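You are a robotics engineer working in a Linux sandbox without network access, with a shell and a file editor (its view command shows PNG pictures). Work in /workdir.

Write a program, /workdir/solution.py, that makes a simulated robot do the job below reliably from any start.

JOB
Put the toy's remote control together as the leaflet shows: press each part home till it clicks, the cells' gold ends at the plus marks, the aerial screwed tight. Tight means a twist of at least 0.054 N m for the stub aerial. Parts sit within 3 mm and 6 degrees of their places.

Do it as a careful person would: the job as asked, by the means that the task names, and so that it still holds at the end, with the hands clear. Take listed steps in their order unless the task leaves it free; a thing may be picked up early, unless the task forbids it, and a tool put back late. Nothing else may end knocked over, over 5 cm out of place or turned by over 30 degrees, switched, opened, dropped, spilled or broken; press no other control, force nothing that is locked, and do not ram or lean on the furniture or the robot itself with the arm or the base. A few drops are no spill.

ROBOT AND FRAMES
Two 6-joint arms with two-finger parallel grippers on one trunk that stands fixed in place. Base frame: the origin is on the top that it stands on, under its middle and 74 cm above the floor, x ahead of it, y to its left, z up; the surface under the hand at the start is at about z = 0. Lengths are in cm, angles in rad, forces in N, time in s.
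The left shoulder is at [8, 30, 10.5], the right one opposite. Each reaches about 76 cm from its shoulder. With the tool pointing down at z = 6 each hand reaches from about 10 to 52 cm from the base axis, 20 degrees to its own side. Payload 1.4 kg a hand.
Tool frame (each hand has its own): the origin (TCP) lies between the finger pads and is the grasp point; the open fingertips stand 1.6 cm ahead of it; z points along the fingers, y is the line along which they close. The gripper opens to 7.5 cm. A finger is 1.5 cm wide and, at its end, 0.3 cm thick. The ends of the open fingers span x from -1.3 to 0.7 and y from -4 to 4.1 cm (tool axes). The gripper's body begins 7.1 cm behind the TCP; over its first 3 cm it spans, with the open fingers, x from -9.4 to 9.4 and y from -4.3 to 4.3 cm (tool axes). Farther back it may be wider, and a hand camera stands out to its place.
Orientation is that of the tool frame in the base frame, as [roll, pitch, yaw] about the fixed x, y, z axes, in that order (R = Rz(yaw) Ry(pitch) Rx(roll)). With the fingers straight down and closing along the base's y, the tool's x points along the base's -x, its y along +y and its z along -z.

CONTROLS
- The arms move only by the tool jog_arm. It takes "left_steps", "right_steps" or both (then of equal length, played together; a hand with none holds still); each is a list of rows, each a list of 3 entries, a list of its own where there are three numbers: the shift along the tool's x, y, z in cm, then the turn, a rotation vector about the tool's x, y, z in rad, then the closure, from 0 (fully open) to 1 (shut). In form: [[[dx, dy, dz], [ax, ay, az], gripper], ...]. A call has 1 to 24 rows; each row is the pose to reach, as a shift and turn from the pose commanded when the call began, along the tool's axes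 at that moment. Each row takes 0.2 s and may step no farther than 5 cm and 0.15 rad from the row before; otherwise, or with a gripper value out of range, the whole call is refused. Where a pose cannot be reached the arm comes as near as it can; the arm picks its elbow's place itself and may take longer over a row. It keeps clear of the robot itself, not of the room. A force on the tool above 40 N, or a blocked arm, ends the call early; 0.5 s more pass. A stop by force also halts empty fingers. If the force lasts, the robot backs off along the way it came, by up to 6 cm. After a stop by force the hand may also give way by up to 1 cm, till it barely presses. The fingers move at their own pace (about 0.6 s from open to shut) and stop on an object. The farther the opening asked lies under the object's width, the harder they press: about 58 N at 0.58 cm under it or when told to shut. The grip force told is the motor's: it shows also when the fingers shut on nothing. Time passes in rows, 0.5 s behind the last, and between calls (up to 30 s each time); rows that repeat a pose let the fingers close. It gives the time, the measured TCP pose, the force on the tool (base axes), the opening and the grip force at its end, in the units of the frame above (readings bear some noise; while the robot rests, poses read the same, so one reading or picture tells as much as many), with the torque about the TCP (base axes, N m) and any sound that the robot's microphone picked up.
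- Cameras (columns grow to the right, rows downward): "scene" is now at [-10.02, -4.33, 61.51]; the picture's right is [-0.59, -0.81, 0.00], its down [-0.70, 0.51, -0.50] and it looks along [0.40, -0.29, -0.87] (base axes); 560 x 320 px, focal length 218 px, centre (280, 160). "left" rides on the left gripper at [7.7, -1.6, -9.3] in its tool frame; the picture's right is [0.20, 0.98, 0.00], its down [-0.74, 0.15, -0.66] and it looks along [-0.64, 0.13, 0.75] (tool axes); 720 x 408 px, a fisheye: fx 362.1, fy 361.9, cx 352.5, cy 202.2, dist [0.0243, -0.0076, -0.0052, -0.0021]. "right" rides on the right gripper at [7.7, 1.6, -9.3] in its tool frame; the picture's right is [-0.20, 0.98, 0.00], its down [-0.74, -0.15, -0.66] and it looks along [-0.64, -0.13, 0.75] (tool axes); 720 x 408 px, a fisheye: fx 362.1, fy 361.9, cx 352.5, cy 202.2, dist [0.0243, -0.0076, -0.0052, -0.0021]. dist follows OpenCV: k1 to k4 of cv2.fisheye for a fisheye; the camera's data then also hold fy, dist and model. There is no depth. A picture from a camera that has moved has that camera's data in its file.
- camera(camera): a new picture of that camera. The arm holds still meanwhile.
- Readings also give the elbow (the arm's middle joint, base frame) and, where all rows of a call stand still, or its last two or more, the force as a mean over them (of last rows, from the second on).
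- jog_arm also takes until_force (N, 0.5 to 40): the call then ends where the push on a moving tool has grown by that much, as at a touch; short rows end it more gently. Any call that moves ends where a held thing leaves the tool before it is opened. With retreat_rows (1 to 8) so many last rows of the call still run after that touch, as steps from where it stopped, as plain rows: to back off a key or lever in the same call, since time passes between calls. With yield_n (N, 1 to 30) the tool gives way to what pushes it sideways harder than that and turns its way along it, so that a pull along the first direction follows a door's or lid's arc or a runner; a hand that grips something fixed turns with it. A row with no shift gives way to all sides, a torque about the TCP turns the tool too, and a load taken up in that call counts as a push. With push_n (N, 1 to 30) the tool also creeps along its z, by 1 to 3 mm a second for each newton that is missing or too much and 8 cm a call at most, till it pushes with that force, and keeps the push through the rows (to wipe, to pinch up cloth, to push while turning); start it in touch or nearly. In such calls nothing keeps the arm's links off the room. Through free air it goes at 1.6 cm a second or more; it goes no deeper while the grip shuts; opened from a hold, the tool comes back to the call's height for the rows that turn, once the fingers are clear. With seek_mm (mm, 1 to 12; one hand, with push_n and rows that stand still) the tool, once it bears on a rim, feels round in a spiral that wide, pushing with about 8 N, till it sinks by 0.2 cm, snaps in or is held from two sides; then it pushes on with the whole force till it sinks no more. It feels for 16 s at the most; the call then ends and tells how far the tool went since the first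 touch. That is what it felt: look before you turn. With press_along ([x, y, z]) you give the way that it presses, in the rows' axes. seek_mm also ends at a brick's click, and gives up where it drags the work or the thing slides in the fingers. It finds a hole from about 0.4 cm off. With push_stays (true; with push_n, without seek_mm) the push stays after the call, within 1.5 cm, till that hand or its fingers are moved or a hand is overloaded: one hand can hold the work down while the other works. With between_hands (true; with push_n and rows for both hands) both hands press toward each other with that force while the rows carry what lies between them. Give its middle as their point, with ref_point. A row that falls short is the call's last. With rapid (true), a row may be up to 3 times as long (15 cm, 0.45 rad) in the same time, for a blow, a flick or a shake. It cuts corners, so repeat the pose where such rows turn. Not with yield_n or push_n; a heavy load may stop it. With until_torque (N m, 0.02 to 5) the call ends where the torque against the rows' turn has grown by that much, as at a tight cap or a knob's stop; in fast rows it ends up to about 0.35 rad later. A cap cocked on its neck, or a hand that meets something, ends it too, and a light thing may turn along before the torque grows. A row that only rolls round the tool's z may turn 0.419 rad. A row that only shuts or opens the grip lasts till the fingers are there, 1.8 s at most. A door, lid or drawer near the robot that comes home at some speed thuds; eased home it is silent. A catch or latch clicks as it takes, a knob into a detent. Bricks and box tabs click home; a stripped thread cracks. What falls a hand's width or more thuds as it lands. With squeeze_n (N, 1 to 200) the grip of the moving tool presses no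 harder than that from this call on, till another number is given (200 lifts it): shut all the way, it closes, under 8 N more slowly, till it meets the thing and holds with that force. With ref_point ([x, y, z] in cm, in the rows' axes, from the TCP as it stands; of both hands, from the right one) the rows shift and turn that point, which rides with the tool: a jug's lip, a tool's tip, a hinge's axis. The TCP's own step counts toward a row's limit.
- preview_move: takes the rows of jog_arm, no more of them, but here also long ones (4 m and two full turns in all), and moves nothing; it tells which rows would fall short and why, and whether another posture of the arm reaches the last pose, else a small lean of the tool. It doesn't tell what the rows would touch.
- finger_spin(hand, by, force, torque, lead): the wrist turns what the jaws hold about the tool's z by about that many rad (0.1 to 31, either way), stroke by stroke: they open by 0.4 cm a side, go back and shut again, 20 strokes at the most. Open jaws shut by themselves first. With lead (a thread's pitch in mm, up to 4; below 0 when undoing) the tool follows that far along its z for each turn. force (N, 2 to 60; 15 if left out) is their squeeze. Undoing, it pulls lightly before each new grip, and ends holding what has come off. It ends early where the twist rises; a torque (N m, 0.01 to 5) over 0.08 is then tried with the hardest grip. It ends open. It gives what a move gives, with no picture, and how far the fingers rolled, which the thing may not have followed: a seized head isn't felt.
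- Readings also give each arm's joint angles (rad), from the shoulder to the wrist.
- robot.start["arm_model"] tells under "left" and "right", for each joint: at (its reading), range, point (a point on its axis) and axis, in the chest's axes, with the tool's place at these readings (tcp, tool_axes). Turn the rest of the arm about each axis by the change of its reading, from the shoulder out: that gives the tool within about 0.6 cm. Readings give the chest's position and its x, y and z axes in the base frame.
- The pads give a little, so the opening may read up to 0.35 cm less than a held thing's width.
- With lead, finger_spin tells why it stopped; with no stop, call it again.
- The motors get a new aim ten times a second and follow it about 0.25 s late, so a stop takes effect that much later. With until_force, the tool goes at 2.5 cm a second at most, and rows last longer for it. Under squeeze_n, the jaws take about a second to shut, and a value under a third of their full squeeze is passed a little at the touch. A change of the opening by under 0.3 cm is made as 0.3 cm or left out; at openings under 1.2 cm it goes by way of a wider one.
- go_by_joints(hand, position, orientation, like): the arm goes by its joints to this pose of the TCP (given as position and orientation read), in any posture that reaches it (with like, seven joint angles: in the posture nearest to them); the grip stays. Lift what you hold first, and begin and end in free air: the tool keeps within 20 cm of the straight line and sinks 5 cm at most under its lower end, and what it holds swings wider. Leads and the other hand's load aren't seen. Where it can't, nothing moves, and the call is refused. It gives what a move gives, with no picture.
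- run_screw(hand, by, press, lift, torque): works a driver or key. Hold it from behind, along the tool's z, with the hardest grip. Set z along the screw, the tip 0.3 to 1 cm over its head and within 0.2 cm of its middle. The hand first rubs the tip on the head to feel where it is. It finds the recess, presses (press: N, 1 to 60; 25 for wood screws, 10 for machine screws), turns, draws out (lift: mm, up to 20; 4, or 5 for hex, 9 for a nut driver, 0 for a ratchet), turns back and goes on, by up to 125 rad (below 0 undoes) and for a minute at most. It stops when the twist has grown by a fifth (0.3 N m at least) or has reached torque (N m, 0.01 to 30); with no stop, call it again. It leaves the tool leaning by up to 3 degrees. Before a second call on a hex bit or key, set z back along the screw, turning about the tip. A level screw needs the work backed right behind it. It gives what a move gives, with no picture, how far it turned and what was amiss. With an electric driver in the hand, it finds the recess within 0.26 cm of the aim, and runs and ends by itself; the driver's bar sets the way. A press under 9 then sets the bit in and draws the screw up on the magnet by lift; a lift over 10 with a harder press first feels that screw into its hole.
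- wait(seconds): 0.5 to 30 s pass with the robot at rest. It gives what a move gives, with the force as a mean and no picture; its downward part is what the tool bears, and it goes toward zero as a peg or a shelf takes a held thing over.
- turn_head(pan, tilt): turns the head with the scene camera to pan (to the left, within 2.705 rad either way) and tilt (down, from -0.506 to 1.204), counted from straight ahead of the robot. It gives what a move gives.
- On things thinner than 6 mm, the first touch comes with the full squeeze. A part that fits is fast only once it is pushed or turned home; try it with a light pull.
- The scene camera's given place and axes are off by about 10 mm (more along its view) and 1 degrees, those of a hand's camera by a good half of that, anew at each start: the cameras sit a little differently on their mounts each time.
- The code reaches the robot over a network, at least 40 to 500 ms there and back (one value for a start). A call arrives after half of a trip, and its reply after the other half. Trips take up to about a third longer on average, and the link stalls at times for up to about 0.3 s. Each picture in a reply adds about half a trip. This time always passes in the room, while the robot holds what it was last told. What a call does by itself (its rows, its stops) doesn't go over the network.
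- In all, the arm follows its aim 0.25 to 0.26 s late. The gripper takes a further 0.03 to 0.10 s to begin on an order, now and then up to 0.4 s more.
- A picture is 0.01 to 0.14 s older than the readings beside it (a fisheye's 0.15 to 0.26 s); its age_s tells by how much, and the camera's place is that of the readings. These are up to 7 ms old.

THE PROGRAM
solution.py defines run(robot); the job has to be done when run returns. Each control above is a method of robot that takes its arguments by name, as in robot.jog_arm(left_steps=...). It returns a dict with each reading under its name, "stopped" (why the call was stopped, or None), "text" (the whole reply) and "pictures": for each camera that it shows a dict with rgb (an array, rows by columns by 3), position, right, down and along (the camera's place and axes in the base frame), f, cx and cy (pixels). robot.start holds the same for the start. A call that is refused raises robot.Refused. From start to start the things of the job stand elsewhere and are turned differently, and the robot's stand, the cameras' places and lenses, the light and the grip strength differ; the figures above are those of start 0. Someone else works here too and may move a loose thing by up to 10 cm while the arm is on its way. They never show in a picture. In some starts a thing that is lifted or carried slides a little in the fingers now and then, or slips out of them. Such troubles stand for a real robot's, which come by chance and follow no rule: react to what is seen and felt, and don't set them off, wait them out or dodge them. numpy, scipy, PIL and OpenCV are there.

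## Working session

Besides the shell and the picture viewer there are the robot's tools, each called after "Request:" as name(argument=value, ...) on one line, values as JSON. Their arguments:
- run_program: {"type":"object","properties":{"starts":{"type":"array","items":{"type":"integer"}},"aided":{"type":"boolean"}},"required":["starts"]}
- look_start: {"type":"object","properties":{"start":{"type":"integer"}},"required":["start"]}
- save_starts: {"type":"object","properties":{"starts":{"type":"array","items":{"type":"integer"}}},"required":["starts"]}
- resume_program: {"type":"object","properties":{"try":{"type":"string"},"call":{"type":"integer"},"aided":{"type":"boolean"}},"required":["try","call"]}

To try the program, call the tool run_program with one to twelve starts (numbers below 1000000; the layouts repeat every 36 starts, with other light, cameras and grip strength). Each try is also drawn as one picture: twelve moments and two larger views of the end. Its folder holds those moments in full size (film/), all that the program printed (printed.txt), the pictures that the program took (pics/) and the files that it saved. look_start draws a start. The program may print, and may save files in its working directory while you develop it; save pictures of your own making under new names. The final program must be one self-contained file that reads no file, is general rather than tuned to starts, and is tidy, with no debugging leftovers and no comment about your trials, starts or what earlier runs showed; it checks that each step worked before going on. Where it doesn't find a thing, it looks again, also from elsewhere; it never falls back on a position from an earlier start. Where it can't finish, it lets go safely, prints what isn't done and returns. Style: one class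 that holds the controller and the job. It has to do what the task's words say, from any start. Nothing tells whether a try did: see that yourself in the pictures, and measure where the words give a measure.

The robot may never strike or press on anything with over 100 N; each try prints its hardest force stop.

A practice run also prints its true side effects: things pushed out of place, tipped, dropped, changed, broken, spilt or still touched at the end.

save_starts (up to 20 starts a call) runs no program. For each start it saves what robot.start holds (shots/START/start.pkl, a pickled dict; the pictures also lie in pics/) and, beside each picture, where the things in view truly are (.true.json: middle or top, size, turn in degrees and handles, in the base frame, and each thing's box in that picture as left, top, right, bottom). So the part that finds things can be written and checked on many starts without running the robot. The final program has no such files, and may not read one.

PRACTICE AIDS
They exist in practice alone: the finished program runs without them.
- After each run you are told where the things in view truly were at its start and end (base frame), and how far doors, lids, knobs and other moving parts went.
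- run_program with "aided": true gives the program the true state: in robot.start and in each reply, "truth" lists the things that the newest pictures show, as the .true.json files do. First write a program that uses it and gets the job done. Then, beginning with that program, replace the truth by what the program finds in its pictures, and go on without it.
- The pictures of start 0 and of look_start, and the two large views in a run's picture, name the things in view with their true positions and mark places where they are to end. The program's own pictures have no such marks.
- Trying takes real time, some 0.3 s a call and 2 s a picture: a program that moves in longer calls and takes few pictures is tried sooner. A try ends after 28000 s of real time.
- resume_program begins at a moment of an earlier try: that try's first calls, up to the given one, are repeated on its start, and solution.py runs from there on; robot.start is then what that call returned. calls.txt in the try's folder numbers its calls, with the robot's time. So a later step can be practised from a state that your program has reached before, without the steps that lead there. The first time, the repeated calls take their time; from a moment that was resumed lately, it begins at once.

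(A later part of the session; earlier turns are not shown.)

```bash
cd /workdir; cat src/g_plan.py; cat src/i_find.py
```

```text
    # ------------------------------------------------------------ planning

    def awkwardness(self, arm, tools, opening, skip, lift=4.5, back=False):
        """What it costs to come to each tool pose, from above or along the fingers; infinite where that can't be done.

        Poses like those in which the present step has gone wrong cost more.
        """
        stack = np.stack([withdrawn(tools, distance, back) for distance in (0, lift / 3, lift)])
        joints = backward(arm, stack)
        slack = leeway(arm, joints).min(0)
        costs = np.where(slack > 0.03, 4 * np.maximum(0.2 - slack, 0), np.inf)
        able = np.isfinite(costs)
        if able.any():
            room, near = [gaps.reshape(3, -1).min(0) for gaps in self.clearance(
                arm, joints[:, able].reshape(-1, 6), opening, skip, load=False, partner=False)]
            costs[able] += np.where((room > 0.7) & (near > 0.08),
                                    0.5 * np.maximum(3.2 - room, 0) ** 2 + 2 * np.maximum(0.6 - near, 0), np.inf)
        for hand, tool in self.shunned:
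            costs += (hand == arm.hand) * np.exp(-(((tools - tool) / (0.6, 0.6, 0.6, 10)) ** 2).sum((1, 2)))
        return costs

    def pick_options(self, thing):
        """For each arm and hold: the cost of taking a thing where it lies, the opening and the tool's pose on it."""
        holds = GRASPS[thing.name]
        wide, narrow = np.minimum(holds[0].width + np.array([holds[0].spare, 0.75]), 7.5)
        raised = self.support(thing, thing.pose[:2, 3]).raised
        skip = [thing, self.rest] if raised else [thing]
        costs, openings, approaches = [], [], []
        for opening, slant, extra in ((wide, 0, 0), (narrow, 0, 0.4), (narrow, 0.7, 2), (narrow, -0.7, 2)):
            tools = np.array([slanted(hold, slant, opening) for hold in holds])
            costs.append([self.awkwardness(arm, thing.pose @ tools, opening, skip, thing.kind.lift, not raised) + extra
                          for arm in self.arms.values()])
            openings.append(opening)
            approaches.append(tools)
        best = np.argmin(costs, 0)
        return Rec(costs=np.min(costs, 0) + [hold.cost for hold in holds], openings=np.array(openings)[best],
                   approaches=np.array(approaches)[best, np.arange(len(holds))])

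    def place_costs(self, thing, goals, skip=(), suits=None):
        """For each goal, arm and hold: the cost of setting a thing there; suits rates the tool poses for an arm."""
        holds = GRASPS[thing.name]
        tools = (np.asarray(goals)[:, None] @ np.array([hold.tool for hold in holds])).reshape(-1, 4, 4)
        costs = []
        for arm in self.arms.values():
            extra = suits(arm, tools) if suits else np.zeros(len(tools))
            able = np.isfinite(extra)
            extra[able] += self.awkwardness(arm, tools[able], holds[0].width + 0.6, [thing, *skip])
            costs.append(extra.reshape(len(goals), -1))
        return np.stack(costs, 1)

    def plan(self, thing, picks, places):
        """The cheapest way to take a thing straight to one of the goals that the costs of places are for."""
        totals = picks.costs + places
        goal, arm, hold = np.unravel_index(totals.argmin(), totals.shape)
        return Rec(arm=self.arms[HANDS[arm]], hold=GRASPS[thing.name][hold], goal=goal, cost=totals.min(),
                   opening=picks.openings[arm, hold], approach=picks.approaches[arm, hold])

    def free_spots(self, thing, near=(24, 0), margin=2.5):
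        """Spots on the bare table, the best first, each as the poses in which the thing has room there."""
        grid = lattice(np.eye(3), (14, 44, 0), (7, 22, 0)) + (26, 0, 0)
        poses = np.array([[flat(x, y, thing.kind.stand, yaw) for yaw in ROUND] for x, y, _ in grid])
        body = lattice(np.eye(3), (thing.kind.high - thing.kind.low) / 2, (4, 1, 0)) + thing.kind.middle
        points = carry_all(poses, body) * (1, 1, 0)
        boxes = [(T, (*low[:2], -9), (*high[:2], 9)) for T, low, high in self.boxes([thing]) + self.room + self.stand]
        gaps = box_gaps(boxes, points).min(-1)
        costs = np.linalg.norm(grid[:, :2] - near, axis=1) + 2 * np.maximum(margin + 3 - gaps.max(1), 0)
        return [poses[k][gaps[k] > margin] for k in np.argsort(costs) if gaps[k].max() > margin]

    def relay(self, thing, picks, onward):
        """The best plan for setting a thing down where a hand can take it on; onward are the costs from there."""
        plans, tried = [], []
        for poses in self.free_spots(thing):
            if len(tried) == 14 or plans and plans[0].cost < 0.4 * len(tried) + 2 + picks.costs.min():
                break
            if all(np.linalg.norm(poses[0][:2, 3] - spot) > 5 for spot in tried):
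                tried.append(poses[0][:2, 3])
                there = self.place_costs(thing, poses)
                further = (there + onward + [hold.cost for hold in GRASPS[thing.name]]).min((1, 2))
                plan = self.plan(thing, picks, there + np.minimum(further, 20)[:, None, None])
                plan.spot = poses[plan.goal]
                plans = sorted(plans + [plan], key=lambda p: p.cost)
        if not plans or not np.isfinite(plans[0].cost):
            raise RuntimeError(f"no hand can take the {thing.name}")
        return plans[0]

    def fetch(self, thing, goals, skip=(), suits=None, extra=0.0):
        """Takes a thing so that it can be brought to one of the goals, by way of the table if need be."""
        places = self.place_costs(thing, goals, skip, suits) + np.reshape(extra, (-1, 1, 1))
        if not np.isfinite(places.min()):
            raise RuntimeError(f"no hand reaches the place for the {thing.name}")
        for patience in (2.5, 5, 50, 50):
            picks = self.pick_options(thing)
            plan = self.plan(thing, picks, places)
            self.trace("plan", (thing.name, plan.arm.hand, plan.cost, places.min()))
            if plan.cost < places.min() + patience:
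                self.pick(thing, plan)
                return plan
            plan = self.relay(thing, picks, places.min(0))
            self.trace("relay", (plan.arm.hand, plan.cost, plan.spot[:2, 3]))
            self.pick(thing, plan)
            self.set_down(plan.arm, plan.spot)
            self.find(thing)
        raise RuntimeError(f"the {thing.name} can't be taken to its place")

    # ------------------------------------------------------------ finding things

    def photograph_room(self):
        shots = []
        for pan in (0, 0.8, -0.8):
            self.call("turn_head", pan=pan, tilt=1.05)
            picture = self.call("camera", camera="scene")["pictures"]["scene"]
            shots.append(develop(picture, table_colour(picture), camera_of(picture)))
            shots[-1].hidden = self.blocked(shots[-1], [])
        return shots

    def calibrate_head(self, shots):
        """Corrects the place of the head's camera by the things that the hands have found."""
        middle = flat(25, 0)
        solids = sum([moved(inverse(middle) @ t.pose, t.kind.solids) for t in self.things], [])
        given = inverse(shots[0].camera) @ middle
        _, guess = search(shots[0], solids, [NAVY, ORANGE, PALE], given, lattice(np.eye(3), (4, 4, 0), (8, 8, 0)), count=3000)
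        fitted = fit([(shots[0], solids, [])], guess, belief(given, [2, 2, 1.5, 0.02, 0.02, 0.02]), (5, 4, 3, 2, 1.5)).pose
        for shot in shots:
            shot.camera = shot.camera @ given @ inverse(fitted)

    def map_room(self, shots):
        """Finds the leaflet and the table's edges; there are walls at two of these and a neighbour's table at the third."""
        views = np.array([ground_view(shot) for shot in shots])
        bare = views.sum(0) / np.maximum((views != 0).sum(0), 1)
        table, (depth, width) = table_frame(bare)
        inside = (abs(carry(inverse(table), GROUND)[..., :2]) < (depth, width)).all(-1)
        leaflet = leaflet_frame(bare * inside, yaw_of(table))
        self.room = [(leaflet, (0, -21, -9), (19, 21, 6)), (leaflet, (2.5, -21, -9), (16, 21, 27)),
                     (table, (depth, -200, -9), (200, 200, 99)), (table, (-200, -200, -9), (200, -width, 99)),
                     (table, (-200, width + 5, -9), (200, 200, 28)), (table, (-200, width, -9), (200, 200, -1)),
                     (table, (-200, -200, -9), (-depth, 200, -1))]

    def nearest_arms(self, point):
        return sorted(self.arms.values(), key=lambda arm: np.linalg.norm(arm.points[0, :2] - point[:2]))

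    def scan(self, shot, wanted):
        """Takes from a picture the large things that are known already, and the wanted ones that it shows."""
        view = inverse(shot.camera)
        for thing in self.things:
            if thing.pose is None or thing.holder or thing.seated is not None:
                continue
            middle = carry(view, thing.pose[:3, 3])
            twin = any(t.name == thing.name for t in wanted)
            if (thing.name in LARGE or twin) and np.linalg.norm(middle) < 50 and look_up(shot, project(shot.lens, middle))[2]:
                self.locate(shot, thing, 3.0)
        for thing in wanted:
            if thing.pose is None:
                self.locate(shot, thing, anywhere=True)

    def search_table(self, wanted):
        """Looks over the table with the hands' cameras, bit by bit, till the wanted things are found."""
        reach = np.min([np.linalg.norm(GROUND - arm.points[0] * (1, 1, 0), axis=2) for arm in self.arms.values()], 0)
        worth = ((box_gaps(self.room + self.stand, GROUND - 1.5 * EZ) > 0) & (reach > 7) & (reach < 56)) * np.exp(
            -(np.linalg.norm(GROUND - (25, -5, 0), axis=2) / 45) ** 2)
        for distance, heading in ((33, 0.0), (27, 0.9), (27, -0.9)):
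            unseen = worth.copy()
            for _ in range(16):
                if all(thing.pose is not None for thing in wanted):
                    return
                density = cv2.GaussianBlur(unseen, (0, 0), 6) * (unseen > 0)
                if density.max() < 0.04:
                    break
                point = GROUND.reshape(-1, 3)[density.argmax()]
                unseen[np.linalg.norm(GROUND - point, axis=2) < 5] = 0
                arm = self.nearest_arms(point)[0]
                if self.aim(arm, point, distance=distance, heading=heading):
                    shot = self.snap(arm)
                    self.scan(shot, wanted)
                    shot.hidden |= self.blocked(shot, self.room[:2])
                    clear = (ground_view(shot) != 0) & (np.linalg.norm(GROUND - shot.camera[:3, 3], axis=2) < distance + 11)
                    unseen[cv2.erode(clear.astype(np.uint8), np.ones((5, 5), np.uint8)) > 0] = 0
        missing = [thing.name for thing in wanted if thing.pose is None]
        if missing:
            raise RuntimeError("not found: " + ", ".join(missing))

    def find(self, thing):
        """Looks at a thing from close by; if it isn't there, looks from elsewhere and then over the whole table."""
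        for _ in range(2):
            if thing.pose is None:
                self.search_table([thing])
            near, far = self.nearest_arms(thing.pose[:2, 3])
            for arm, view in ((near, {}), (near, dict(distance=28, heading=1.0)), (far, dict(distance=26)),
                              (near, dict(distance=28, heading=-1.0))):
                if self.look_at(arm, thing, **view):
                    return
            thing.pose = thing.group = None
        raise RuntimeError(f"the {thing.name} is lost")

    def tune(self, arm):
        """Looks at a large thing from several postures, which tells how far the joints' readings are off."""
        sightings = 0
        for thing in sorted(self.things[:len(LARGE)], key=lambda t: abs(np.linalg.norm(t.pose[:2, 3] - arm.points[0, :2]) - 28)
                            + 8 * (t is self.rest)):
            for heading, lean, distance in ((0, (0, 0.1), 27), (1.3, (0.3, 0.3), 27), (-1.3, (-0.3, -0.1), 27),
                                            (0, (0, 0.5), 30), (0.4, (0, -0.1), 25)):
                sightings += self.look_at(arm, thing, distance=distance, heading=heading, lean=lean) is not None
            if sightings >= 4:
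                arm.caution = 0.0
                return
        raise RuntimeError(f"the {arm.hand} hand's camera shows too little")

    def survey(self):
        for arm in self.arms.values():
            self.calibrate_camera(arm, self.robot.start["pictures"][arm.hand])
        shots = self.photograph_room()
        self.map_room(shots)
        for arm in self.arms.values():
            self.rise(arm, 5)
        self.search_table(self.things[:len(LARGE)])
        for arm in self.arms.values():
            self.tune(arm)
        self.search_table(self.things)
        for thing in self.things:
            if thing.pose is None or thing.trust < SURE:
                self.find(thing)
        self.calibrate_head(shots)
        self.map_room(shots)
```

```bash
cd /workdir; cat src/h_handle.py
```

```text
    # ------------------------------------------------------------ picking and placing

    def aim(self, arm, point, **view):
        """Points a hand's camera at a spot, with the fingers out of the way; tells whether that could be done."""
        if arm.closure > 0.8 and arm.held is None:
            self.set_opening(arm, 3)
        tool = self.vantage(arm, point, **view)
        try:
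            return tool is not None and not self.travel(arm, tool)
        except RuntimeError:
            return False

    def look_at(self, arm, thing, **view):
        if self.aim(arm, carry(thing.pose, (0, 0, 0.5)), **view):
            return self.locate(self.snap(arm), thing, 3.0, 0.3, anywhere=True)
        return None

    def touch(self, arm, force=2.5, rows=6):
        """Creeps straight down till the tool bears with that force."""
        for push in (force, force + 1):
            self.jog(arm, [np.zeros(6)] * rows, True, push_n=push, press_along=(-self.tool(arm)[2, :3]).tolist())
            if self.reading[arm.hand + "_ft_force"][2] > 0.8 * force:
                break

    def bear(self, arm, start, end, turn=0.0):
        """Takes the downward force at the fingertips from start to end, and turns them clockwise about the upright.

        Each joint is aimed as far beyond its place as the force will bend it, so that the push stays straight.
        """
        tool = self.tool(arm)
        tips = pose(carry(tool, (0.05, 0, TIP)))
        shares = np.r_[np.linspace(0, 1, max(5, int(turn / 0.125) + 2)), 1, 1]
        joints = backward(arm, np.array([tips @ flat(0, 0, 0, -turn * share) @ inverse(tips) @ tool for share in shares]))
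        joints -= [(start + share * (end - start)) * jacobian(arm, posture, tips[:3, 3])[2] / STIFFNESS
                   for share, posture in zip(shares, joints)]
        poses = forward(arm, joints - arm.bias)
        return self.jog(arm, [offset(poses[0], row) for row in poses[1:]], True)

    def press(self, arm, forces, lowest=-np.inf):
        """Presses harder and harder on what the tool touches, eases off again and gives the last force and height.

        It ends at a click, or where the fingertips sink below the lowest height in the case, having slid off.
        """
        load, level = 0, np.inf
        for force in forces:
            load = force if self.bear(arm, load, force) else 0
            level = self.lowest_tip(arm, self.case.pose) + GIVE * load
            if self.clicked or not load or level < lowest:
                break
        if load:
            self.bear(arm, load, 0)
        return load, level

    def lowest_tip(self, arm, frame=np.eye(4)):
        corners = [(x, side * (self.opening(arm) / 2 + 0.15), TIP) for x in (-0.3, 0.7) for side in (1, -1)]
        return carry(inverse(frame) @ self.tool(arm), corners)[:, 2].min()

    def sight(self, shot, thing):
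        """Finds a thing anew, keeping the turn that the plan counts on."""
        before = thing.pose
        if self.locate(shot, thing, anywhere=True) is None:
            raise RuntimeError(f"the {thing.name} is not where it was")
        turn = yaw_of(thing.pose) - yaw_of(before)
        period = thing.kind.period
        self.put(thing, thing.pose @ flat(0, 0, 0, (wrap(turn, period) if period else 0) - turn))

    def pick(self, thing, plan):
        arm, hold = plan.arm, plan.hold
        self.set_opening(arm, plan.opening)
        back = not self.support(thing, thing.pose[:2, 3]).raised
        self.travel(arm, withdrawn(thing.pose @ plan.approach, thing.kind.lift, back))
        planned = thing.pose
        for height in (2.2, 0.2 if hold.feels else 0.0):
            shot = self.snap(arm)
            self.sight(shot, thing)
            if np.linalg.norm(offset(planned, thing.pose) * (1, 1, 0, 0, 0, 6)) > 2.5:
                raise RuntimeError(f"the {thing.name} has been moved")
            self.move(arm, withdrawn(thing.pose @ plan.approach, height, back), within=0.15)
        if hold.feels:
            self.touch(arm)
            shot.floor = self.lowest_tip(arm) - hold.ground
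            self.trace("floor", shot.floor - thing.pose[2, 3])
            if shot.floor > thing.pose[2, 3] + 1.1:
                raise RuntimeError(f"the fingers met something beside the {thing.name}")
            self.sight(shot, thing)
            self.move(arm, thing.pose @ plan.approach, within=0.15)
        self.grip(arm, GRIP)
        in_tool = inverse(self.tool(arm)) @ thing.pose
        self.trace("hold", offset(inverse(hold.tool), in_tool))
        if abs(self.opening(arm) - hold.width + 0.1) > 0.35:
            raise RuntimeError(f"the grip on the {thing.name} failed")
        ideal = inverse(hold.tool)
        slip = np.r_[(in_tool - ideal)[:3, 3], rotvec(in_tool[:3, :3] @ ideal[:3, :3].T)] * (1, 0, 1, 0, 1, 0)
        arm.held, thing.holder, thing.group = thing, arm.hand, None
        thing.in_tool = thing.anchor = pose(ideal[:3, 3] + slip[:3], rotation(slip[3:]) @ ideal[:3, :3])
        self.rise(arm, 4.5, back)

    def set_down(self, arm, goal):
        """Sets the part in the fingers on the table."""
        part = arm.held
        tool = goal @ inverse(part.in_tool)
        self.travel(arm, shifted(tool, 4.5 * EZ))
        self.move(arm, shifted(tool, 0.7 * EZ))
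        self.touch(arm)
        self.let_go(arm, 1.2)
        self.rise(arm, part.kind.lift)

    def check_held(self, shot, carried):
        """Measures how the part sits in the fingers; one that has been carried may have slid."""
        part = shot.arm.held
        result = self.measure_held(shot)
        if part.kind.high[0] > 2 and (carried or result.merit < 1.2) or carried and result.merit < 1.2:
            wider = self.measure_held(shot, True)
            if wider.merit > result.merit + 0.15:
                result, part.anchor = wider, shot.arm.mount @ wider.pose
        part.in_tool = shot.arm.mount @ result.pose

    def compare(self, arm, seat, carried=False):
        """How far the part in the fingers is from a pose in the case's frame, by one picture of both."""
        shot = self.snap(arm)
        if self.locate(shot, self.case, anywhere=True) is None:
            raise RuntimeError("the case is not where it was")
        self.check_held(shot, carried)
        miss = offset(self.case.pose @ seat, self.tool(arm) @ arm.held.in_tool)
        self.trace("miss", miss)
        return miss

    def stroke(self, arm, goal, lift=1.6):
        """Lifts the tool and lowers it to the goal. The joints' friction acts alike in every stroke, so it cancels."""
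        start = self.tool(arm)
        top = pose((*goal[:2, 3], max(goal[2, 3] + lift, start[2, 3])), goal[:3, :3])
        raised = pose((*start[:2, 3], top[2, 3]), start[:3, :3])
        poses = np.vstack([[start], glide(start, raised, 2), glide(raised, top, 3), glide(top, goal, 6), [goal]])
        joints = backward(arm, poses)
        if leeway(arm, joints).min() < -0.01:
            raise RuntimeError("a pose is out of reach")
        poses = forward(arm, joints - arm.bias)
        self.jog(arm, [offset(poses[0], row) for row in poses[1:]], True)

    def steer(self, arm, seat, tolerance, tries):
        """Brings the part in the fingers to a pose in the case's frame."""
        for _ in range(tries):
            (self.move if tolerance > 0.3 else self.stroke)(arm, self.case.pose @ seat @ inverse(arm.held.in_tool))
            if self.astray(arm.held, self.compare(arm, seat, True)) < tolerance:
                return

    def astray(self, part, miss):
        return np.hypot(miss[0], abs(miss[1]) + part.kind.high[0] * abs(miss[5]))

    def learn_depth(self, arm, excess):
        """The part bore on something that much earlier than expected: it lies farther along the line of sight."""
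        part = arm.held
        sight = part.in_tool[:3, 3] - arm.mount[:3, 3]
        part.in_tool = part.anchor = shifted(part.in_tool, sight * excess / -(self.tool(arm)[2, :3] @ sight))

    def height(self, arm, seat):
        """How far the part in the fingers is above its seat, by the last picture and the readings since."""
        return offset(self.case.pose @ seat, self.tool(arm) @ arm.held.in_tool)[2]

    def approach(self, arm, place, seat):
        """Brings the part in the fingers to just above its place."""
        above = shifted(seat, (0, 1.5 * (place.name == "face cover"), 4.5))
        for _ in range(3):
            self.travel(arm, self.case.pose @ above @ inverse(arm.held.in_tool))
            if np.linalg.norm(self.compare(arm, above, True)[:2]) < 2:
                break
        self.steer(arm, shifted(seat, (place.rim + 1.4) * EZ), 0.5, 3)
        self.steer(arm, shifted(seat, (place.rim + 0.35) * EZ), 0.12, 3)

    def tap(self, arm, goal):
        self.stroke(arm, goal)
        self.touch(arm, 3.5)

    def insert(self, arm, place, seat):
        """Taps the part on its place till it sinks onto its pins, and presses it.

        A part that lands on the same spot wherever it is aimed is led there by its pins.
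        """
        part = arm.held
        spots = lattice(np.eye(3), (0.4, 0.4, 0), (16, 16, 0))
        odds = (1 + (spots ** 2).sum(1) / 0.15 ** 2) ** -2.5
        level, taps = place.rim - 0.2, []
        while len(taps) < 11:
            aim = spots[(np.exp(-((spots[:, None] - spots) ** 2).sum(2) / 0.1 ** 2) @ odds).argmax()]
            self.tap(arm, self.case.pose @ seat @ pose(aim + min(level, place.rim) * EZ) @ inverse(part.in_tool))
            miss = self.compare(arm, seat)
            level = miss[2]
            taps.append((aim[:2], miss[:2]))
            aims, landings = np.linalg.norm(np.ptp(taps[-4:], axis=0), axis=1)
            if len(taps) > 3 and aims > 0.25 and landings < 0.1:
                self.learn_depth(arm, level - place.entered + 0.15)
                level = place.entered - 0.15
            if level < place.entered or np.linalg.norm(miss[:2] - aim[:2]) < 0.1:
                self.press(arm, place.pushes[:1 if len(taps) < 4 or np.linalg.norm(miss[:2]) > 0.15 else 3])
                if self.clicked:
                    return
                if self.height(arm, seat) < place.entered:
                    self.press(arm, place.pushes[1:])
                    return
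                level = self.compare(arm, seat)[2]
            odds *= 1 - 0.75 * np.exp(-(((spots[:, :2] - miss[:2]) ** 2).sum(1) / 0.11 ** 2) ** 2)
            if part.kind.high[0] < 2:
                excess = np.clip(0.7 * (level - place.rim), -0.1, 0.3)
                self.learn_depth(arm, excess)
                level -= excess
        raise RuntimeError(f"the {part.name} does not go onto its pins")

    def lay_on(self, arm, place, seat):
        """Lays the battery cover over its pins; the face cover beside it keeps the fingers from going deeper."""
        for tries in range(9):
            self.tap(arm, self.case.pose @ shifted(seat, (0, -0.03, place.rim)) @ inverse(arm.held.in_tool))
            miss = self.compare(arm, seat, True)
            if miss[2] < place.rim + 0.15 and self.astray(arm.held, miss) < 0.08 + 0.02 * tries:
                return
        raise RuntimeError("the battery cover does not go onto its pins")

    def let_go(self, arm, extra=0.7):
        part = arm.held
        self.put(part, self.tool(arm) @ part.in_tool)
        opening = min(self.opening(arm) + extra, 7.5)
        for _ in range(3):
            if self.set_opening(arm, opening) and self.opening(arm) > opening - 0.3:
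                break
        arm.held = part.holder = part.group = None

    # ------------------------------------------------------------ working with shut fingertips

    def hover(self, tools, extra, skip, gap=0.0):
        """Brings the fingertips over the handiest of some tool poses in the case's frame; gives the arm and that pose."""
        costs = [self.awkwardness(arm, self.case.pose @ tools, gap, skip) + extra for arm in self.arms.values()]
        if not np.isfinite(np.min(costs)):
            raise RuntimeError("no hand gets there")
        hand, way = np.unravel_index(np.argmin(costs), np.shape(costs))
        arm = self.arms[HANDS[hand]]
        self.set_opening(arm, gap)
        self.travel(arm, shifted(self.case.pose @ tools[way], 4.5 * EZ))
        self.sight(self.snap(arm), self.case)
        self.move(arm, shifted(self.case.pose @ tools[way], 2.2 * EZ))
        return arm, tools[way]

    def push_home(self, place, skip):
        """Presses a part that lies on its place; it sits home if it clicks, or lies that low under the hardest push."""
        yaws = np.add.outer((0, PI), (0, 0.2, -0.2)).ravel() if place.gap else ROUND
        ways = np.array([(yaw, pitch) for yaw in yaws for pitch in (0, 0.15, -0.15, 0.35, -0.35)])
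        tools = np.array([flat(*place.spot) @ poke(*way) for way in ways])
        arm, tool = self.hover(tools, abs(np.sin(ways)) @ (2, 5), skip, place.gap)
        for tries in range(6):
            self.stroke(arm, shifted(self.case.pose @ tool, 0.9 * EZ), 1.2)
            self.sight(self.snap(arm), self.case)
            miss = offset(self.case.pose @ tool, self.tool(arm))
            self.trace("tips", miss)
            if np.linalg.norm(miss[:2]) < 0.12 + 0.02 * tries:
                break
        self.touch(arm)
        load, level = self.press(arm, PUSHES, place.spot[2] - 0.3)
        self.rise(arm, 4.5)
        return self.clicked or load == PUSHES[-1] and abs(level - place.spot[2]) < 0.2

    def shove(self, wall):
        """Pushes what sticks out over a wall of the case flush with it; the wall's x points outward."""
        turns = np.array([0, 0.25, -0.25, 0.5, -0.5])
        arm, tool = self.hover(np.array([wall @ flat(1.8, 0, 0, turn) @ grasp(0, 0.45, 0) for turn in turns]), 2 * abs(turns), [])
        self.move(arm, self.case.pose @ tool)
        self.sight(self.snap(arm), self.case)
        start = self.case.pose @ tool
        self.move(arm, shifted(start, -1.4 * (self.case.pose @ wall)[:3, 0]), 0.15)
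        self.move(arm, start, within=0.6)
        self.rise(arm, 5)

    # ------------------------------------------------------------ the aerial's thread

    def on_stud(self, yaw):
        """The tool with its fingertips around the aerial's foot; at yaw 0 they flare away from the knob beside it."""
        return self.case.pose @ flat(STUD, BOARD_ROW) @ grasp(0, 3.4, yaw)

    def sweep(self, arm):
        """The first and the last yaw of the longest clockwise stroke that the arm can make on the aerial."""
        yaws = np.arange(1.8, -1.9, -0.2)
        costs = self.awkwardness(arm, np.array([self.on_stud(yaw) for yaw in yaws]), 2.0, self.remote(), 1.5)
        spans = [(a, b) for a in range(len(yaws)) for b in range(a, min(a + 13, len(yaws))) if (costs[a:b + 1] < 1.3).all()]
        a, b = max(spans, key=lambda span: span[1] - span[0] - 0.01 * abs(yaws[span[0]] + yaws[span[1]]), default=(0, 0))
        return yaws[a], yaws[b]

    def regrip(self, arm):
        """Takes the aerial's foot anew, at the beginning of a stroke."""
        yaw = self.sweep(arm)[0]
        self.set_opening(arm, 2.0)
        self.move(arm, pose((*self.tool(arm)[:2, 3], self.on_stud(yaw)[2, 3] + 1.2), self.tool(arm)[:3, :3]), within=1)
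        self.move(arm, shifted(self.on_stud(yaw), 1.2 * EZ), within=0.3)
        self.sight(self.snap(arm), self.case)
        self.move(arm, self.on_stud(yaw), within=0.15)
        self.grip(arm, GRIP)
        if abs(self.opening(arm) - 1.28) > 0.25:
            raise RuntimeError("the fingers missed the aerial")

    def twist(self, arm):
        return np.mean([self.call("wait", seconds=0.5)[arm.hand + "_torque"][2] for _ in range(8)])

    def run_down(self, arm):
        """Turns the aerial down its thread in long strokes till it is near the end, and reads the twist that this takes."""
        thread = self.thread
        while thread.left > 0.1:
            start, case = yaw_of(self.tool(arm)), yaw_of(self.case.pose)
            span = -yaw_of(inverse(self.on_stud(self.sweep(arm)[1])) @ self.tool(arm))
            self.bear(arm, 0, 10)
            self.bear(arm, 10, 10, min(max(span, 0.4), thread.left + 0.1))
            turn = wrap(start - yaw_of(self.tool(arm)))
            thread.left -= turn
            if thread.left < 6 or not thread.twists:
                thread.twists.append(self.twist(arm))
            self.bear(arm, 10, 0)
            self.regrip(arm)
            dragged = wrap(case - yaw_of(self.case.pose))
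            thread.left = thread.left + dragged if dragged < 0.5 * turn + 0.1 else 0
        self.trace("free", np.round(thread.twists, 3))

    def screw_tight(self, arm):
        """Turns the aerial in short steps till it is tight, and gives the twist beyond that of the free thread.

        The hand bears down meanwhile, which keeps the case from turning along.
        """
        most, case = 0, yaw_of(self.case.pose)
        for _ in range(12):
            span = -yaw_of(inverse(self.on_stud(self.sweep(arm)[1])) @ self.tool(arm))
            self.bear(arm, 0, 19)
            for _ in range(int(np.clip(span / 0.12, 3, 6))):
                self.bear(arm, 19, 19, 0.12)
                most = max(most, self.twist(arm) - np.median(self.thread.twists))
                self.trace("twist", round(most, 3))
                if most > 1.5 * TIGHT:
                    break
            self.bear(arm, 19, 0)
            if most > 1.5 * TIGHT:
                break
            self.regrip(arm)
            if wrap(case - yaw_of(self.case.pose)) > 0.3:
                break
        return most
```

```bash
cd /workdir; cat src/j_job.py; sed -n 118,140p dev/devcls.py; cat dev/none.py; cat dev/ed.py; cat dev/smoke.sh; cat dev/ov.sh
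```

```text
    # ------------------------------------------------------------ the job

    def station_costs(self, poses):
        """How awkward the work would be with the case at each of the poses."""
        spots = [(x, y, 2.0, yaw) for x, y in ((4.1, BOARD_ROW), (-4.1, BOARD_ROW), (2.8, CELL_ROW), (-2.8, CELL_ROW))
                 for yaw in (0, PI)]
        spots += [(9.3, CELL_ROW, 0.5, 0), (-9.3, CELL_ROW, 0.5, PI), (0, -4.9, 0.5, -PI / 2)]
        spots += [(STUD, BOARD_ROW, 3.4, yaw) for yaw in np.arange(-1.8, 1.9, 0.45)]
        tools = (poses[:, None] @ np.array([flat(x, y) @ grasp(0, z, yaw) for x, y, z, yaw in spots])).reshape(-1, 4, 4)
        costs = np.array([self.awkwardness(arm, tools, 2.5, self.remote()).reshape(len(poses), -1) for arm in self.arms.values()])
        parts = np.minimum(costs[..., 0:8:2], costs[..., 1:8:2])
        turning = (costs[..., 11:] < 1.3).sum(2).max(0)
        return (np.minimum(parts.min(0), 6).sum(1) + 0.3 * np.minimum(parts.max(0), 3).sum(1)
                + np.minimum(costs[..., 8:11].min(0), 2).sum(1) / 2 + 0.6 * np.maximum(6 - turning, 0) ** 1.5)

    def settle_case(self, patience):
        """Moves the case to where both hands can work on it, unless it lies about as well where it is."""
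        self.find(self.case)
        spots = []
        for poses in self.free_spots(self.case):
            if len(spots) < 9 and all(np.linalg.norm(poses[0][:2, 3] - other[0][:2, 3]) > 3.5 for other in spots):
                spots.append(poses)
        poses = np.vstack([self.case.pose[None]] + spots)
        costs = self.station_costs(poses)
        self.trace("station", (costs[0], costs.min(), poses[costs.argmin()][:2, 3], yaw_of(poses[costs.argmin()])))
        if costs[0] > costs.min() + patience:
            better = costs < costs.min() + patience / 2
            plan = self.fetch(self.case, poses[better], self.remote(), extra=2 * costs[better])
            self.set_down(plan.arm, poses[better][plan.goal])
            self.find(self.case)

    def demands(self, place):
        """The seats in which a part may be put on a place, what lies in the fingers' way there, and how tool poses suit."""
        period = KINDS[place.name].period or PI / 6
        seats = [place.pose @ flat(0, 0, 0, yaw) for yaw in np.arange(0, 2 * PI - 0.01, period)]
        if place.name == "cell":
            plus = self.plus[int(place.pose[0, 3] < 0)]
            if abs(plus) < 0.3:
                raise RuntimeError("the plus mark can't be made out")
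            seats = [place.pose @ flat(0, 0, 0, PI * (plus < 0))]
        sweeps = {hand: self.sweep(arm) for hand, arm in self.arms.items() if place.name == "aerial"}

        def suits(arm, tools):
            yaws = np.arctan2(*-(inverse(self.case.pose) @ tools)[:, 1::-1, 0].T)
            if sweeps:
                first, last = sweeps[arm.hand]
                return abs(yaws - first) + 3 * (2.4 - first + last)
            blind = (place.name == "face cover") & ((inverse(self.case.pose) @ tools @ arm.mount)[:, 1, 3] > BOARD_ROW)
            return np.where(place.free | (abs(np.sin(yaws)) < 0.3), 3.0 * blind, np.inf)

        tilt = pose(place.pose[:3, 3], place.tilt * EX) @ pose(-place.pose[:3, 3])
        return Rec(seats=seats, tilt=tilt, goals=self.case.pose @ tilt @ seats, suits=suits,
                   skip=[t for t in self.remote() if t.name != "aerial"])

    def stand_up(self, part, demands):
        """Tips a lying switch over its lower edge till it falls onto its base."""
        upright = new_thing("switch")
        onward = self.place_costs(upright, demands.goals, demands.skip, demands.suits).min(0)
        spots = []
        for poses in self.free_spots(part, part.pose[:2, 3]) [:1] + self.free_spots(part):
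            if len(spots) < 5 and all(np.linalg.norm(poses[0][:2, 3] - other[0][:2, 3]) > 5 for other in spots):
                spots.append(poses)
        poses = np.vstack(spots)
        further = (self.place_costs(upright, poses, [part]) + onward + [hold.cost for hold in GRASPS["switch"]]).min((1, 2))
        tipped = [pose((0, -1, 0), lean * EX) @ pose((0, 1, 0)) @ inverse(LYING) for lean in (0.37, 0.55)]
        goals = (poses[:, None] @ tipped).reshape(-1, 4, 4)
        plan = self.fetch(part, goals, extra=np.repeat(np.minimum(further, 5), 2))
        self.set_down(plan.arm, goals[plan.goal])
        part.name, part.kind, part.pose = upright.name, upright.kind, poses[plan.goal // 2]
        self.find(part)

    def bring(self, part, place):
        """Takes a part to its place and puts it on its pins."""
        self.find(part)
        demands = self.demands(place)
        if part.name == "lying switch":
            self.stand_up(part, demands)
        plan = self.fetch(part, demands.goals, demands.skip, demands.suits)
        arm, seat = plan.arm, demands.seats[plan.goal]
        part.in_tool = part.anchor = part.in_tool @ inverse(demands.tilt @ seat) @ seat
        self.approach(arm, place, seat)
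        self.clicked = False
        (self.lay_on if place.entered is None else self.insert)(arm, place, seat)
        if part.name == "aerial":
            arm.held = part.holder = None
            part.seated, part.fast = shifted(seat, -0.2 * EZ), True
            self.thread = Rec(left=THREAD - 0.6, twists=[])
            self.put(self.case, self.case.pose)
            return
        self.let_go(arm, 0.45 if place.pose[1, 3] < 0 else 0.7)
        self.rise(arm, 4.5)
        part.fast = self.clicked
        part.seated = seat if part.fast or place.spot is None else shifted(seat, 0.4 * EZ)
        self.sight(self.snap(arm), self.case)

    def square_cover(self, part):
        """Pushes the battery cover, which lies beside its pins, flush with the case."""
        arm = self.nearest_arms(self.case.pose[:2, 3])[0]
        if not self.aim(arm, carry(self.case.pose, (0, CELL_ROW, 2)), distance=18):
            return
        shot = self.snap(arm)
        self.locate(shot, self.case)
        found = self.check_seat(shot, part, flat(0, -1.92, 1.78), (0.3, 0.15, 0.03, 0.01, 0.003, 0.02))
        along, across = found.miss[0], -found.miss[1] + 7 * abs(found.miss[5])
        if across > 0.05 or abs(along) < 0.08:
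            self.shove(flat(0, -3.1, 0, -PI / 2))
        if abs(along) > 0.04:
            self.shove(flat(7.5 * np.sign(along), -1.92, 0, PI * (along < 0)))

    def check_seat(self, shot, part, seat, sigmas):
        """Fits a part near a pose in the case's frame, and tells how far it is from there."""
        view = inverse(shot.camera) @ self.case.pose
        found = self.rate(shot, part, view @ seat, belief(view @ seat, sigmas), (10, 6, 4, 2.5, 1.5), [(self.solids(self.case), view)])
        found.miss = offset(view @ seat, found.pose)
        self.trace("seat", (part.name, round(found.quality, 2), round(found.score, 2), found.miss))
        return found

    def fasten(self, part, place):
        """Makes a part that lies on its place sit home."""
        seat = pose(place.pose[:3, 3], part.seated[:3, :3])
        if place.spot is None:
            arm = min(self.arms.values(), key=lambda a: np.linalg.norm(self.tool(a)[:3, 3] - part.pose[:3, 3]))
            found = self.check_seat(self.snap(arm), part, seat, (0.1, 0.1, 0.05, 0.02, 0.02, 0.02))
            part.fast = found.merit > 0.9 and np.linalg.norm(found.miss[:2]) < 0.25
        else:
            skip = [t for t in self.remote() if t is part or t.name not in ("aerial", "knob", "switch")]
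            part.fast = self.push_home(place, skip)
        if part.fast:
            part.seated = seat
            return
        if part.name == "battery cover":
            self.square_cover(part)
        raise RuntimeError(f"the {part.name} does not sit home")

    def tighten(self, part):
        arm = min(self.arms.values(), key=lambda a: np.linalg.norm(self.tool(a)[:3, 3] - part.pose[:3, 3]))
        if arm.closure < 1:
            arm = max(self.arms.values(), key=lambda a: np.subtract(*self.sweep(a)))
            self.set_opening(arm, 2.5)
            self.travel(arm, shifted(self.on_stud(self.sweep(arm)[0]), 8.5 * EZ))
            self.sight(self.snap(arm), self.case)
            self.move(arm, shifted(self.on_stud(self.sweep(arm)[0]), 4 * EZ))
            self.regrip(arm)
        self.run_down(arm)
        part.seated[2, 3] = 2.63
        twist = self.screw_tight(arm)
        self.set_opening(arm, 2.0)
        self.rise(arm, 9)
        if twist < 1.2 * TIGHT:
            raise RuntimeError("the aerial is not tight")

    def fit_part(self, place):
        part = next((t for t in self.things if t.place is place), None)
        if part is None:
            spare = [t for t in self.things if t.place is None and t.name.endswith(place.name)]
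            part = min(spare, key=lambda t: np.inf if t.pose is None else np.linalg.norm(t.pose[:2, 3] - self.case.pose[:2, 3]))
            part.place = place
        if part.seated is None:
            self.bring(part, place)
        if part.name == "aerial":
            self.tighten(part)
        elif not part.fast:
            self.fasten(part, place)

    def free_hands(self):
        """Puts down what a hand still holds, and lifts the hands."""
        for arm in self.arms.values():
            part = arm.held
            if part is not None and self.opening(arm) < 0.6:
                self.let_go(arm, 2.5)
                part.pose, part.trust = flat(*part.pose[:2, 3], part.kind.stand, yaw_of(part.pose)), 0.0
            elif part is not None:
                self.rise(arm, 3)
                self.put_aside(arm)
            elif 0.6 < self.opening(arm) and arm.closure == 1:
                self.set_opening(arm, self.opening(arm) + 0.7)
            if self.tool(arm)[2, 3] < 12:
                self.rise(arm, 13 - self.tool(arm)[2, 3])

    def put_aside(self, arm):
        part = arm.held
        for poses in self.free_spots(part, self.tool(arm)[:2, 3])[::3]:
            costs = self.awkwardness(arm, poses @ inverse(part.in_tool), self.opening(arm) + 1.2, [part])
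            if costs.min() < 2:
                return self.set_down(arm, poses[costs.argmin()])
        raise RuntimeError(f"there is no room for the {part.name}")

    def attempt(self, step, *arguments):
        """Does a step; where it goes wrong, frees the hands, looks for the case again and begins anew."""
        self.shunned = []
        for failures in range(12):
            try:
                if failures:
                    self.free_hands()
                    if self.case.trust:
                        self.find(self.case)
                return step(*arguments)
            except TROUBLES as trouble:
                self.trace("TROUBLE", trouble)
                self.shunned.append((self.busy.hand, self.tool(self.busy)))
                last = trouble
        raise last

    def work(self):
        done = 0
        try:
            self.attempt(self.survey)
            self.attempt(self.settle_case, 1.5)
            for place in PLACES:
                self.attempt(self.fit_part, place)
                done += 1
        except TROUBLES as trouble:
            print(f"Stopped because {trouble}. Not done: " + ", ".join(place.name for place in PLACES[done:]))
        try:
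            self.free_hands()
        except TROUBLES as trouble:
            print(f"The hands are not clear because {trouble}.")


def run(robot):
    Assembler(robot).work()
def run(robot, stop_after=99):
    d = make(robot); d.stop_after = stop_after
    try: d.work()
    except Exception: log(traceback.format_exc()); print('CRASH')
    log('END', d.calls)

def sub(f,a,b):
    import glob
    f=glob.glob(f'/workdir/src/{f}_*.py')[0] if len(f)==1 else '/workdir/'+f
    s=open(f).read(); assert s.count(a)==1,(f,s.count(a),a); open(f,'w').write(s.replace(a,b))
#!/bin/bash
cd /workdir; export OMP_NUM_THREADS=1
for s in "$@"; do timeout 560 python dev/mock.py $s > /tmp/m$s.txt 2>&1 & done; wait
for s in "$@"; do tail -4 /tmp/m$s.txt | cut -c1-200; grep -h "TROUBLE\|  at \|Error" /tmp/mock/$s/log.txt | cut -c1-150 | head -12; done
#!/bin/bash
# overview of a batch
for d in /workdir/runs/$(printf %03d $1)_start${2:-*}; do echo "== ${d##*_start}: $(grep -c . $d/printed.txt)"; awk '/^STEP/{step=$2":"$3} /TROUBLE/{c=$2; $1="";$2=""; k=step $0; if(k!=last){if(last!="")print "  ",first,last,"x" n; n=0; first=c}; last=k; n++} /SLIP|LANDED|Error/{print substr($0,1,150)} END{if(last!="")print "  ",first,last,"x" n}' $d/log.txt; done
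```

```bash
cd /workdir; grep -H "SLIP\|LANDED" runs/0[34]*/log.txt | sed 's/runs\///; s/\/log.txt//' | cut -c1-170; cat dev/mock.py | head -150
```

```text
042_start108:   SLIP face cover [27.7, -44.64, 5.01, 0.35, -0.85, -112.32] since grip 4.4
042_start108:   LANDED [([27.8, -46.8, 0.7], [0.0, 1.4], -125.0, 0)]
042_start111:   SLIP case [28.51, -9.69, 4.74, 0.0, 0.04, 101.96] since grip 2.6
042_start111:   LANDED [([28.2, -9.0, 1.7], [0.0, 3.4], 104.0, 0)]
042_start112:   SLIP lying switch [15.9, -36.26, 5.61, 0.89, -0.71, -156.54] since grip 6.4
042_start112:   LANDED [([15.5, -36.6, 1.0], [0.0, 2.0], -171.0, 90), ([13.2, -44.1, 1.0], [0.0, 2.0], 174.0, 90)]
042_start117:   SLIP board [37.69, 23.64, 11.9, 6.91, -11.68, -48.52] since grip 4.1
042_start117:   LANDED [([38.6, 31.0, 1.0], [0.0, 2.0], -63.0, 4)]
045_start127:   SLIP lying switch [23.67, -21.74, 5.39, -55.25, 1.54, -175.33] since grip 5.3
045_start127:   LANDED [([14.9, -23.3, 1.0], [0.0, 2.0], -101.0, 90), ([26.3, -20.5, 1.0], [0.0, 2.0], 63.0, 90)]
045_start127:   SLIP aerial [34.92, 13.25, 7.6, -0.29, -3.78, 15.99] since grip 5.6
045_start127:   LANDED [([33.8, 12.6, 0.6], [-0.4, 1.5], -41.0, 94)]
045_start128:   SLIP switch [30.34, -2.8, 6.33, -0.07, -0.09, 61.87] since grip 5.5
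045_start128:   LANDED [([29.5, -1.7, 3.6], [2.3, 5.0], 73.0, 0)]
# local kinematic stand-in for the robot (no physics): mock.py start [program]
import sys,os,pickle,json,time
import numpy as np
os.makedirs('/tmp/mock',exist_ok=True)
START=int(sys.argv[1]); PROG=sys.argv[2] if len(sys.argv)>2 else '/workdir/solution.py'
wd=f'/tmp/mock/{START}'; os.system(f'rm -rf {wd}; mkdir -p {wd}'); os.chdir(wd)
exec(compile(open(PROG).read(),PROG,'exec'))
NAMES={'remote control case': 'case', 'parts rest': 'rest', 'circuit board': 'board', 'lever switch': 'lying switch', 'horn button': 'button', 'radio module': 'module','face cover': 'face cover', 'lever knob': 'knob', 'stub aerial': 'aerial', 'battery cell': 'cell', 'battery cover': 'battery cover'}
def layout(s):
    f='/workdir/dev/layouts.json'
    if os.path.exists(f): return json.load(open(f))[s%36]
    seen={}
    for c in ['scene','right','left']:
        for t in json.load(open(f'/workdir/shots/{s}/pics/000_{c}.true.json'))['things']: seen[(t['name'],tuple(t['centre']))]=t
    return list(seen.values())
SEATZ={'board':1.17,'switch':1.33,'button':1.33,'module':1.33,'face cover':1.15,'knob':3.1,'aerial':3.0,'cell':1.36,'battery cover':1.15}
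class Mock:
    class Refused(Exception): pass
    def __init__(s,n):
        st=pickle.load(open(f'/workdir/shots/{n}/start.pkl','rb')); s.st=st; s.t=0; s.truth=layout(n); s.n=0
        s.arms={h:arm_of(st['arm_model'][h],np.array(st['chest position'])) for h in HANDS}
        s.T={h:tool_of(st,h) for h in HANDS}; s.open={h:7.5 for h in HANDS}; s.held={h:None for h in HANDS}
        X,NOM=pickle.load(open('/workdir/dev/fing.pkl','rb'))[1:]
        s.mount={}
        for h in HANDS:
            a=Rec(hand=h); me=Rec(reading=st,opening=lambda a:7.5); Assembler.calibrate_camera(me,a,st['pictures'][h]); s.mount[h]=a.mount; setattr(s,'white'+h,a.white)
        s.obj=[]
        for t in s.truth:
            k=NAMES.get(t['name'])
            if k: s.obj.append(Rec(name=k,full=t['name'],on=None,T=flat(*t['centre'][:2],{'board':1.5,'aerial':.6,'cell':t['centre'][2]}.get(k,0),np.radians(t['yaw']))))
        s.case=[o for o in s.obj if o.name=='case'][0]
        s.start=dict(st,truth=s.truth); s.turned=0
        for k in ('knob','cell','lying switch','button'):
            while sum(o.name==k for o in s.obj)<SMALL.count(k): s.obj.append(Rec(name=k,on=None,T=flat(17,-37+5*len(s.obj)%3,.69*(k=='cell'))))
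    def reply(s,**k):
        r=dict(stopped=None,text='t: 0',t=s.t)
        for h in HANDS:
            r.update({h+'_position':s.T[h][:3,3].round(2).tolist(),h+'_orientation':Rotation.from_matrix(s.T[h][:3,:3]).as_euler('xyz').round(3).tolist(),h+'_opening':round(s.open[h],2),h+'_ft_force':[0,0,0],h+'_torque':[0,0,.1*(s.turned>25.5)],h+'_gripper_force':0})
        r.update(k); return r
    def jog_arm(s,left_steps=None,right_steps=None,**k):
        out={}
        for h,rows in (('left',left_steps),('right',right_steps)):
            if not rows: continue
            if len(rows)>24: raise s.Refused('rows')
            T0=s.T[h]; prev=T0
            for d,a,g in rows:
                T=T0@pose(d,np.array(a,float)); o=offset(prev,T)
                if np.linalg.norm(o[:3])>5 or np.linalg.norm(o[3:])>(0.15 if np.linalg.norm(o[3:5])>1e-3 else 0.419) or not 0<=g<=1: raise s.Refused(f'step {o}')
                if leeway(s.arms[h],backward(s.arms[h],T))<-0.005: out['text']='out of reach'; break
                prev=s.T[h]=T; s.t+=.2
            if s.held[h]: s.held[h][0].T=T@s.held[h][1]; s.follow()
            want=7.5*(1-g)
            if s.held[h] and want>s.open[h]+.05:
                o=s.held[h][0]; s.held[h]=None; s.release(o)
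            if not s.held[h]:
                if want<s.open[h]:
                    for o in s.obj:
                        K=KINDS[o.name]; p=carry(inverse(o.T)@T,(0,0,1.4))
                        if o.name!='rest' and (o.on is None or o.name=='aerial') and (p>K.low-.1).all() and (p<K.high+.1).all():
                            w=GRASPS[o.name][0].width
                            if want<w<s.open[h]+.1: s.held[h]=(o,inverse(T)@o.T); want=w-.1; break
                s.open[h]=want
            if 'bear' in [f.name for f in __import__('traceback').extract_stack()]:
                out['text']='heard: snap'; s.turned+=max(0,wrap(yaw_of(T0)-yaw_of(T))); T=s.T[h]=pose(T0[:3,3],T[:3,:3])
                if s.held[h]: s.held[h][0].T=T@s.held[h][1]
            if k.get('push_n'):
                low=lambda S,T:carry(T,np.vstack([np.vstack([x.low,x.high]) for x in S]))[:,2].min()
                gap=low(finger_solids(s.open[h]),T)-.16; rel=carry(inverse(s.case.T)@T,(0,0,1.6)); over=abs(rel[0])<7.5 and abs(rel[1])<3.1
                if s.held[h]:
                    o=s.held[h][0]; gap=min(gap,low(KINDS[o.name].solids,o.T))
                    if over and o is not s.case: gap=o.T[2,3]-SEATZ.get(o.name,0); out['text']='heard: snap'*(k['push_n']>10)
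                elif any(o.name in('board','aerial') and o.on is None and np.linalg.norm(o.T[:2,3]-T[:2,3])<3 for o in s.obj): gap-=1.66 if T[2,3]>3.1 else .6
                elif over and s.open[h]<6: gap=min(gap-2.1,2); out['text']='heard: snap'*(k['push_n']>10)
                T=s.T[h]=shifted(T,-gap*EZ)
                if s.held[h]: s.held[h][0].T=T@s.held[h][1]; s.follow()
        return s.reply(**out)
    def follow(s):
        for o in s.obj:
            if o.on is not None: o.T=s.case.T@o.on
    def release(s,o):
        rel=inverse(s.case.T)@o.T
        if o.name=='lying switch' and abs(o.T[2,1])>.6: o.name='switch'; o.T=o.T@LYING; rel=inverse(s.case.T)@o.T
        if o is not s.case and abs(rel[0,3])<7.5 and abs(rel[1,3])<3.1: o.on=rel
        else: o.T=flat(*o.T[:2,3],.71*(o.name=='cell'),yaw_of(o.T)); s.follow()
    def wait(s,seconds): return s.reply()
    def turn_head(s,**k): return s.reply()
    def camera(s,camera):
        if camera=='scene': return dict(stopped=None,text='',pictures=s.st['pictures'],truth=[])
        if os.environ.get('BLIND'): return dict(stopped=None,text='',pictures={camera:None},truth=[])
        h=camera; p=dict(s.st['pictures'][h]); lens=lens_of(p); C=s.T[h]@s.mount[h]; V=inverse(C)
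        rays=rays_of(lens,pixel_grid(lens).reshape(-1,2))
        sc=[(KINDS[o.name].solids+([block(x+1,CELL_ROW,.5,.5,.26,.27,RED) for x in (2.81,-2.81)] if o.name=='case' else []),V@o.T) for o in s.obj if np.linalg.norm(o.T[:3,3]-C[:3,3])<60]+[(finger_solids(s.open[h]),inverse(s.mount[h]))]
        d,tag,nr,b=cast(sc,rays); tone=np.array([[t[1:4] for t in TONES if t[0]==k][0] for k in list(range(9))+[PALE]])[tag]
        L=tone[:,0]+np.where(b>=0,0.35*((nr@C[:3,:3].T)@unit((.3,.2,1))-1),0); g=L-(tone[:,1]+tone[:,2])/3
        rgb=(np.exp(np.c_[g+tone[:,1],g,g+tone[:,2]])*getattr(s,'white'+h)-4).reshape(408,720,3)
        p['rgb']=np.clip(cv2.GaussianBlur(rgb,(0,0),.8)+np.random.randn(408,720,3),0,255).astype(np.uint8)
        return dict(stopped=None,text='',pictures={h:p},truth=[])
robot=Mock(START); t0=time.time(); run(robot); print('mock',START,'done in',round(time.time()-t0),'s; robot time',round(robot.t))
```

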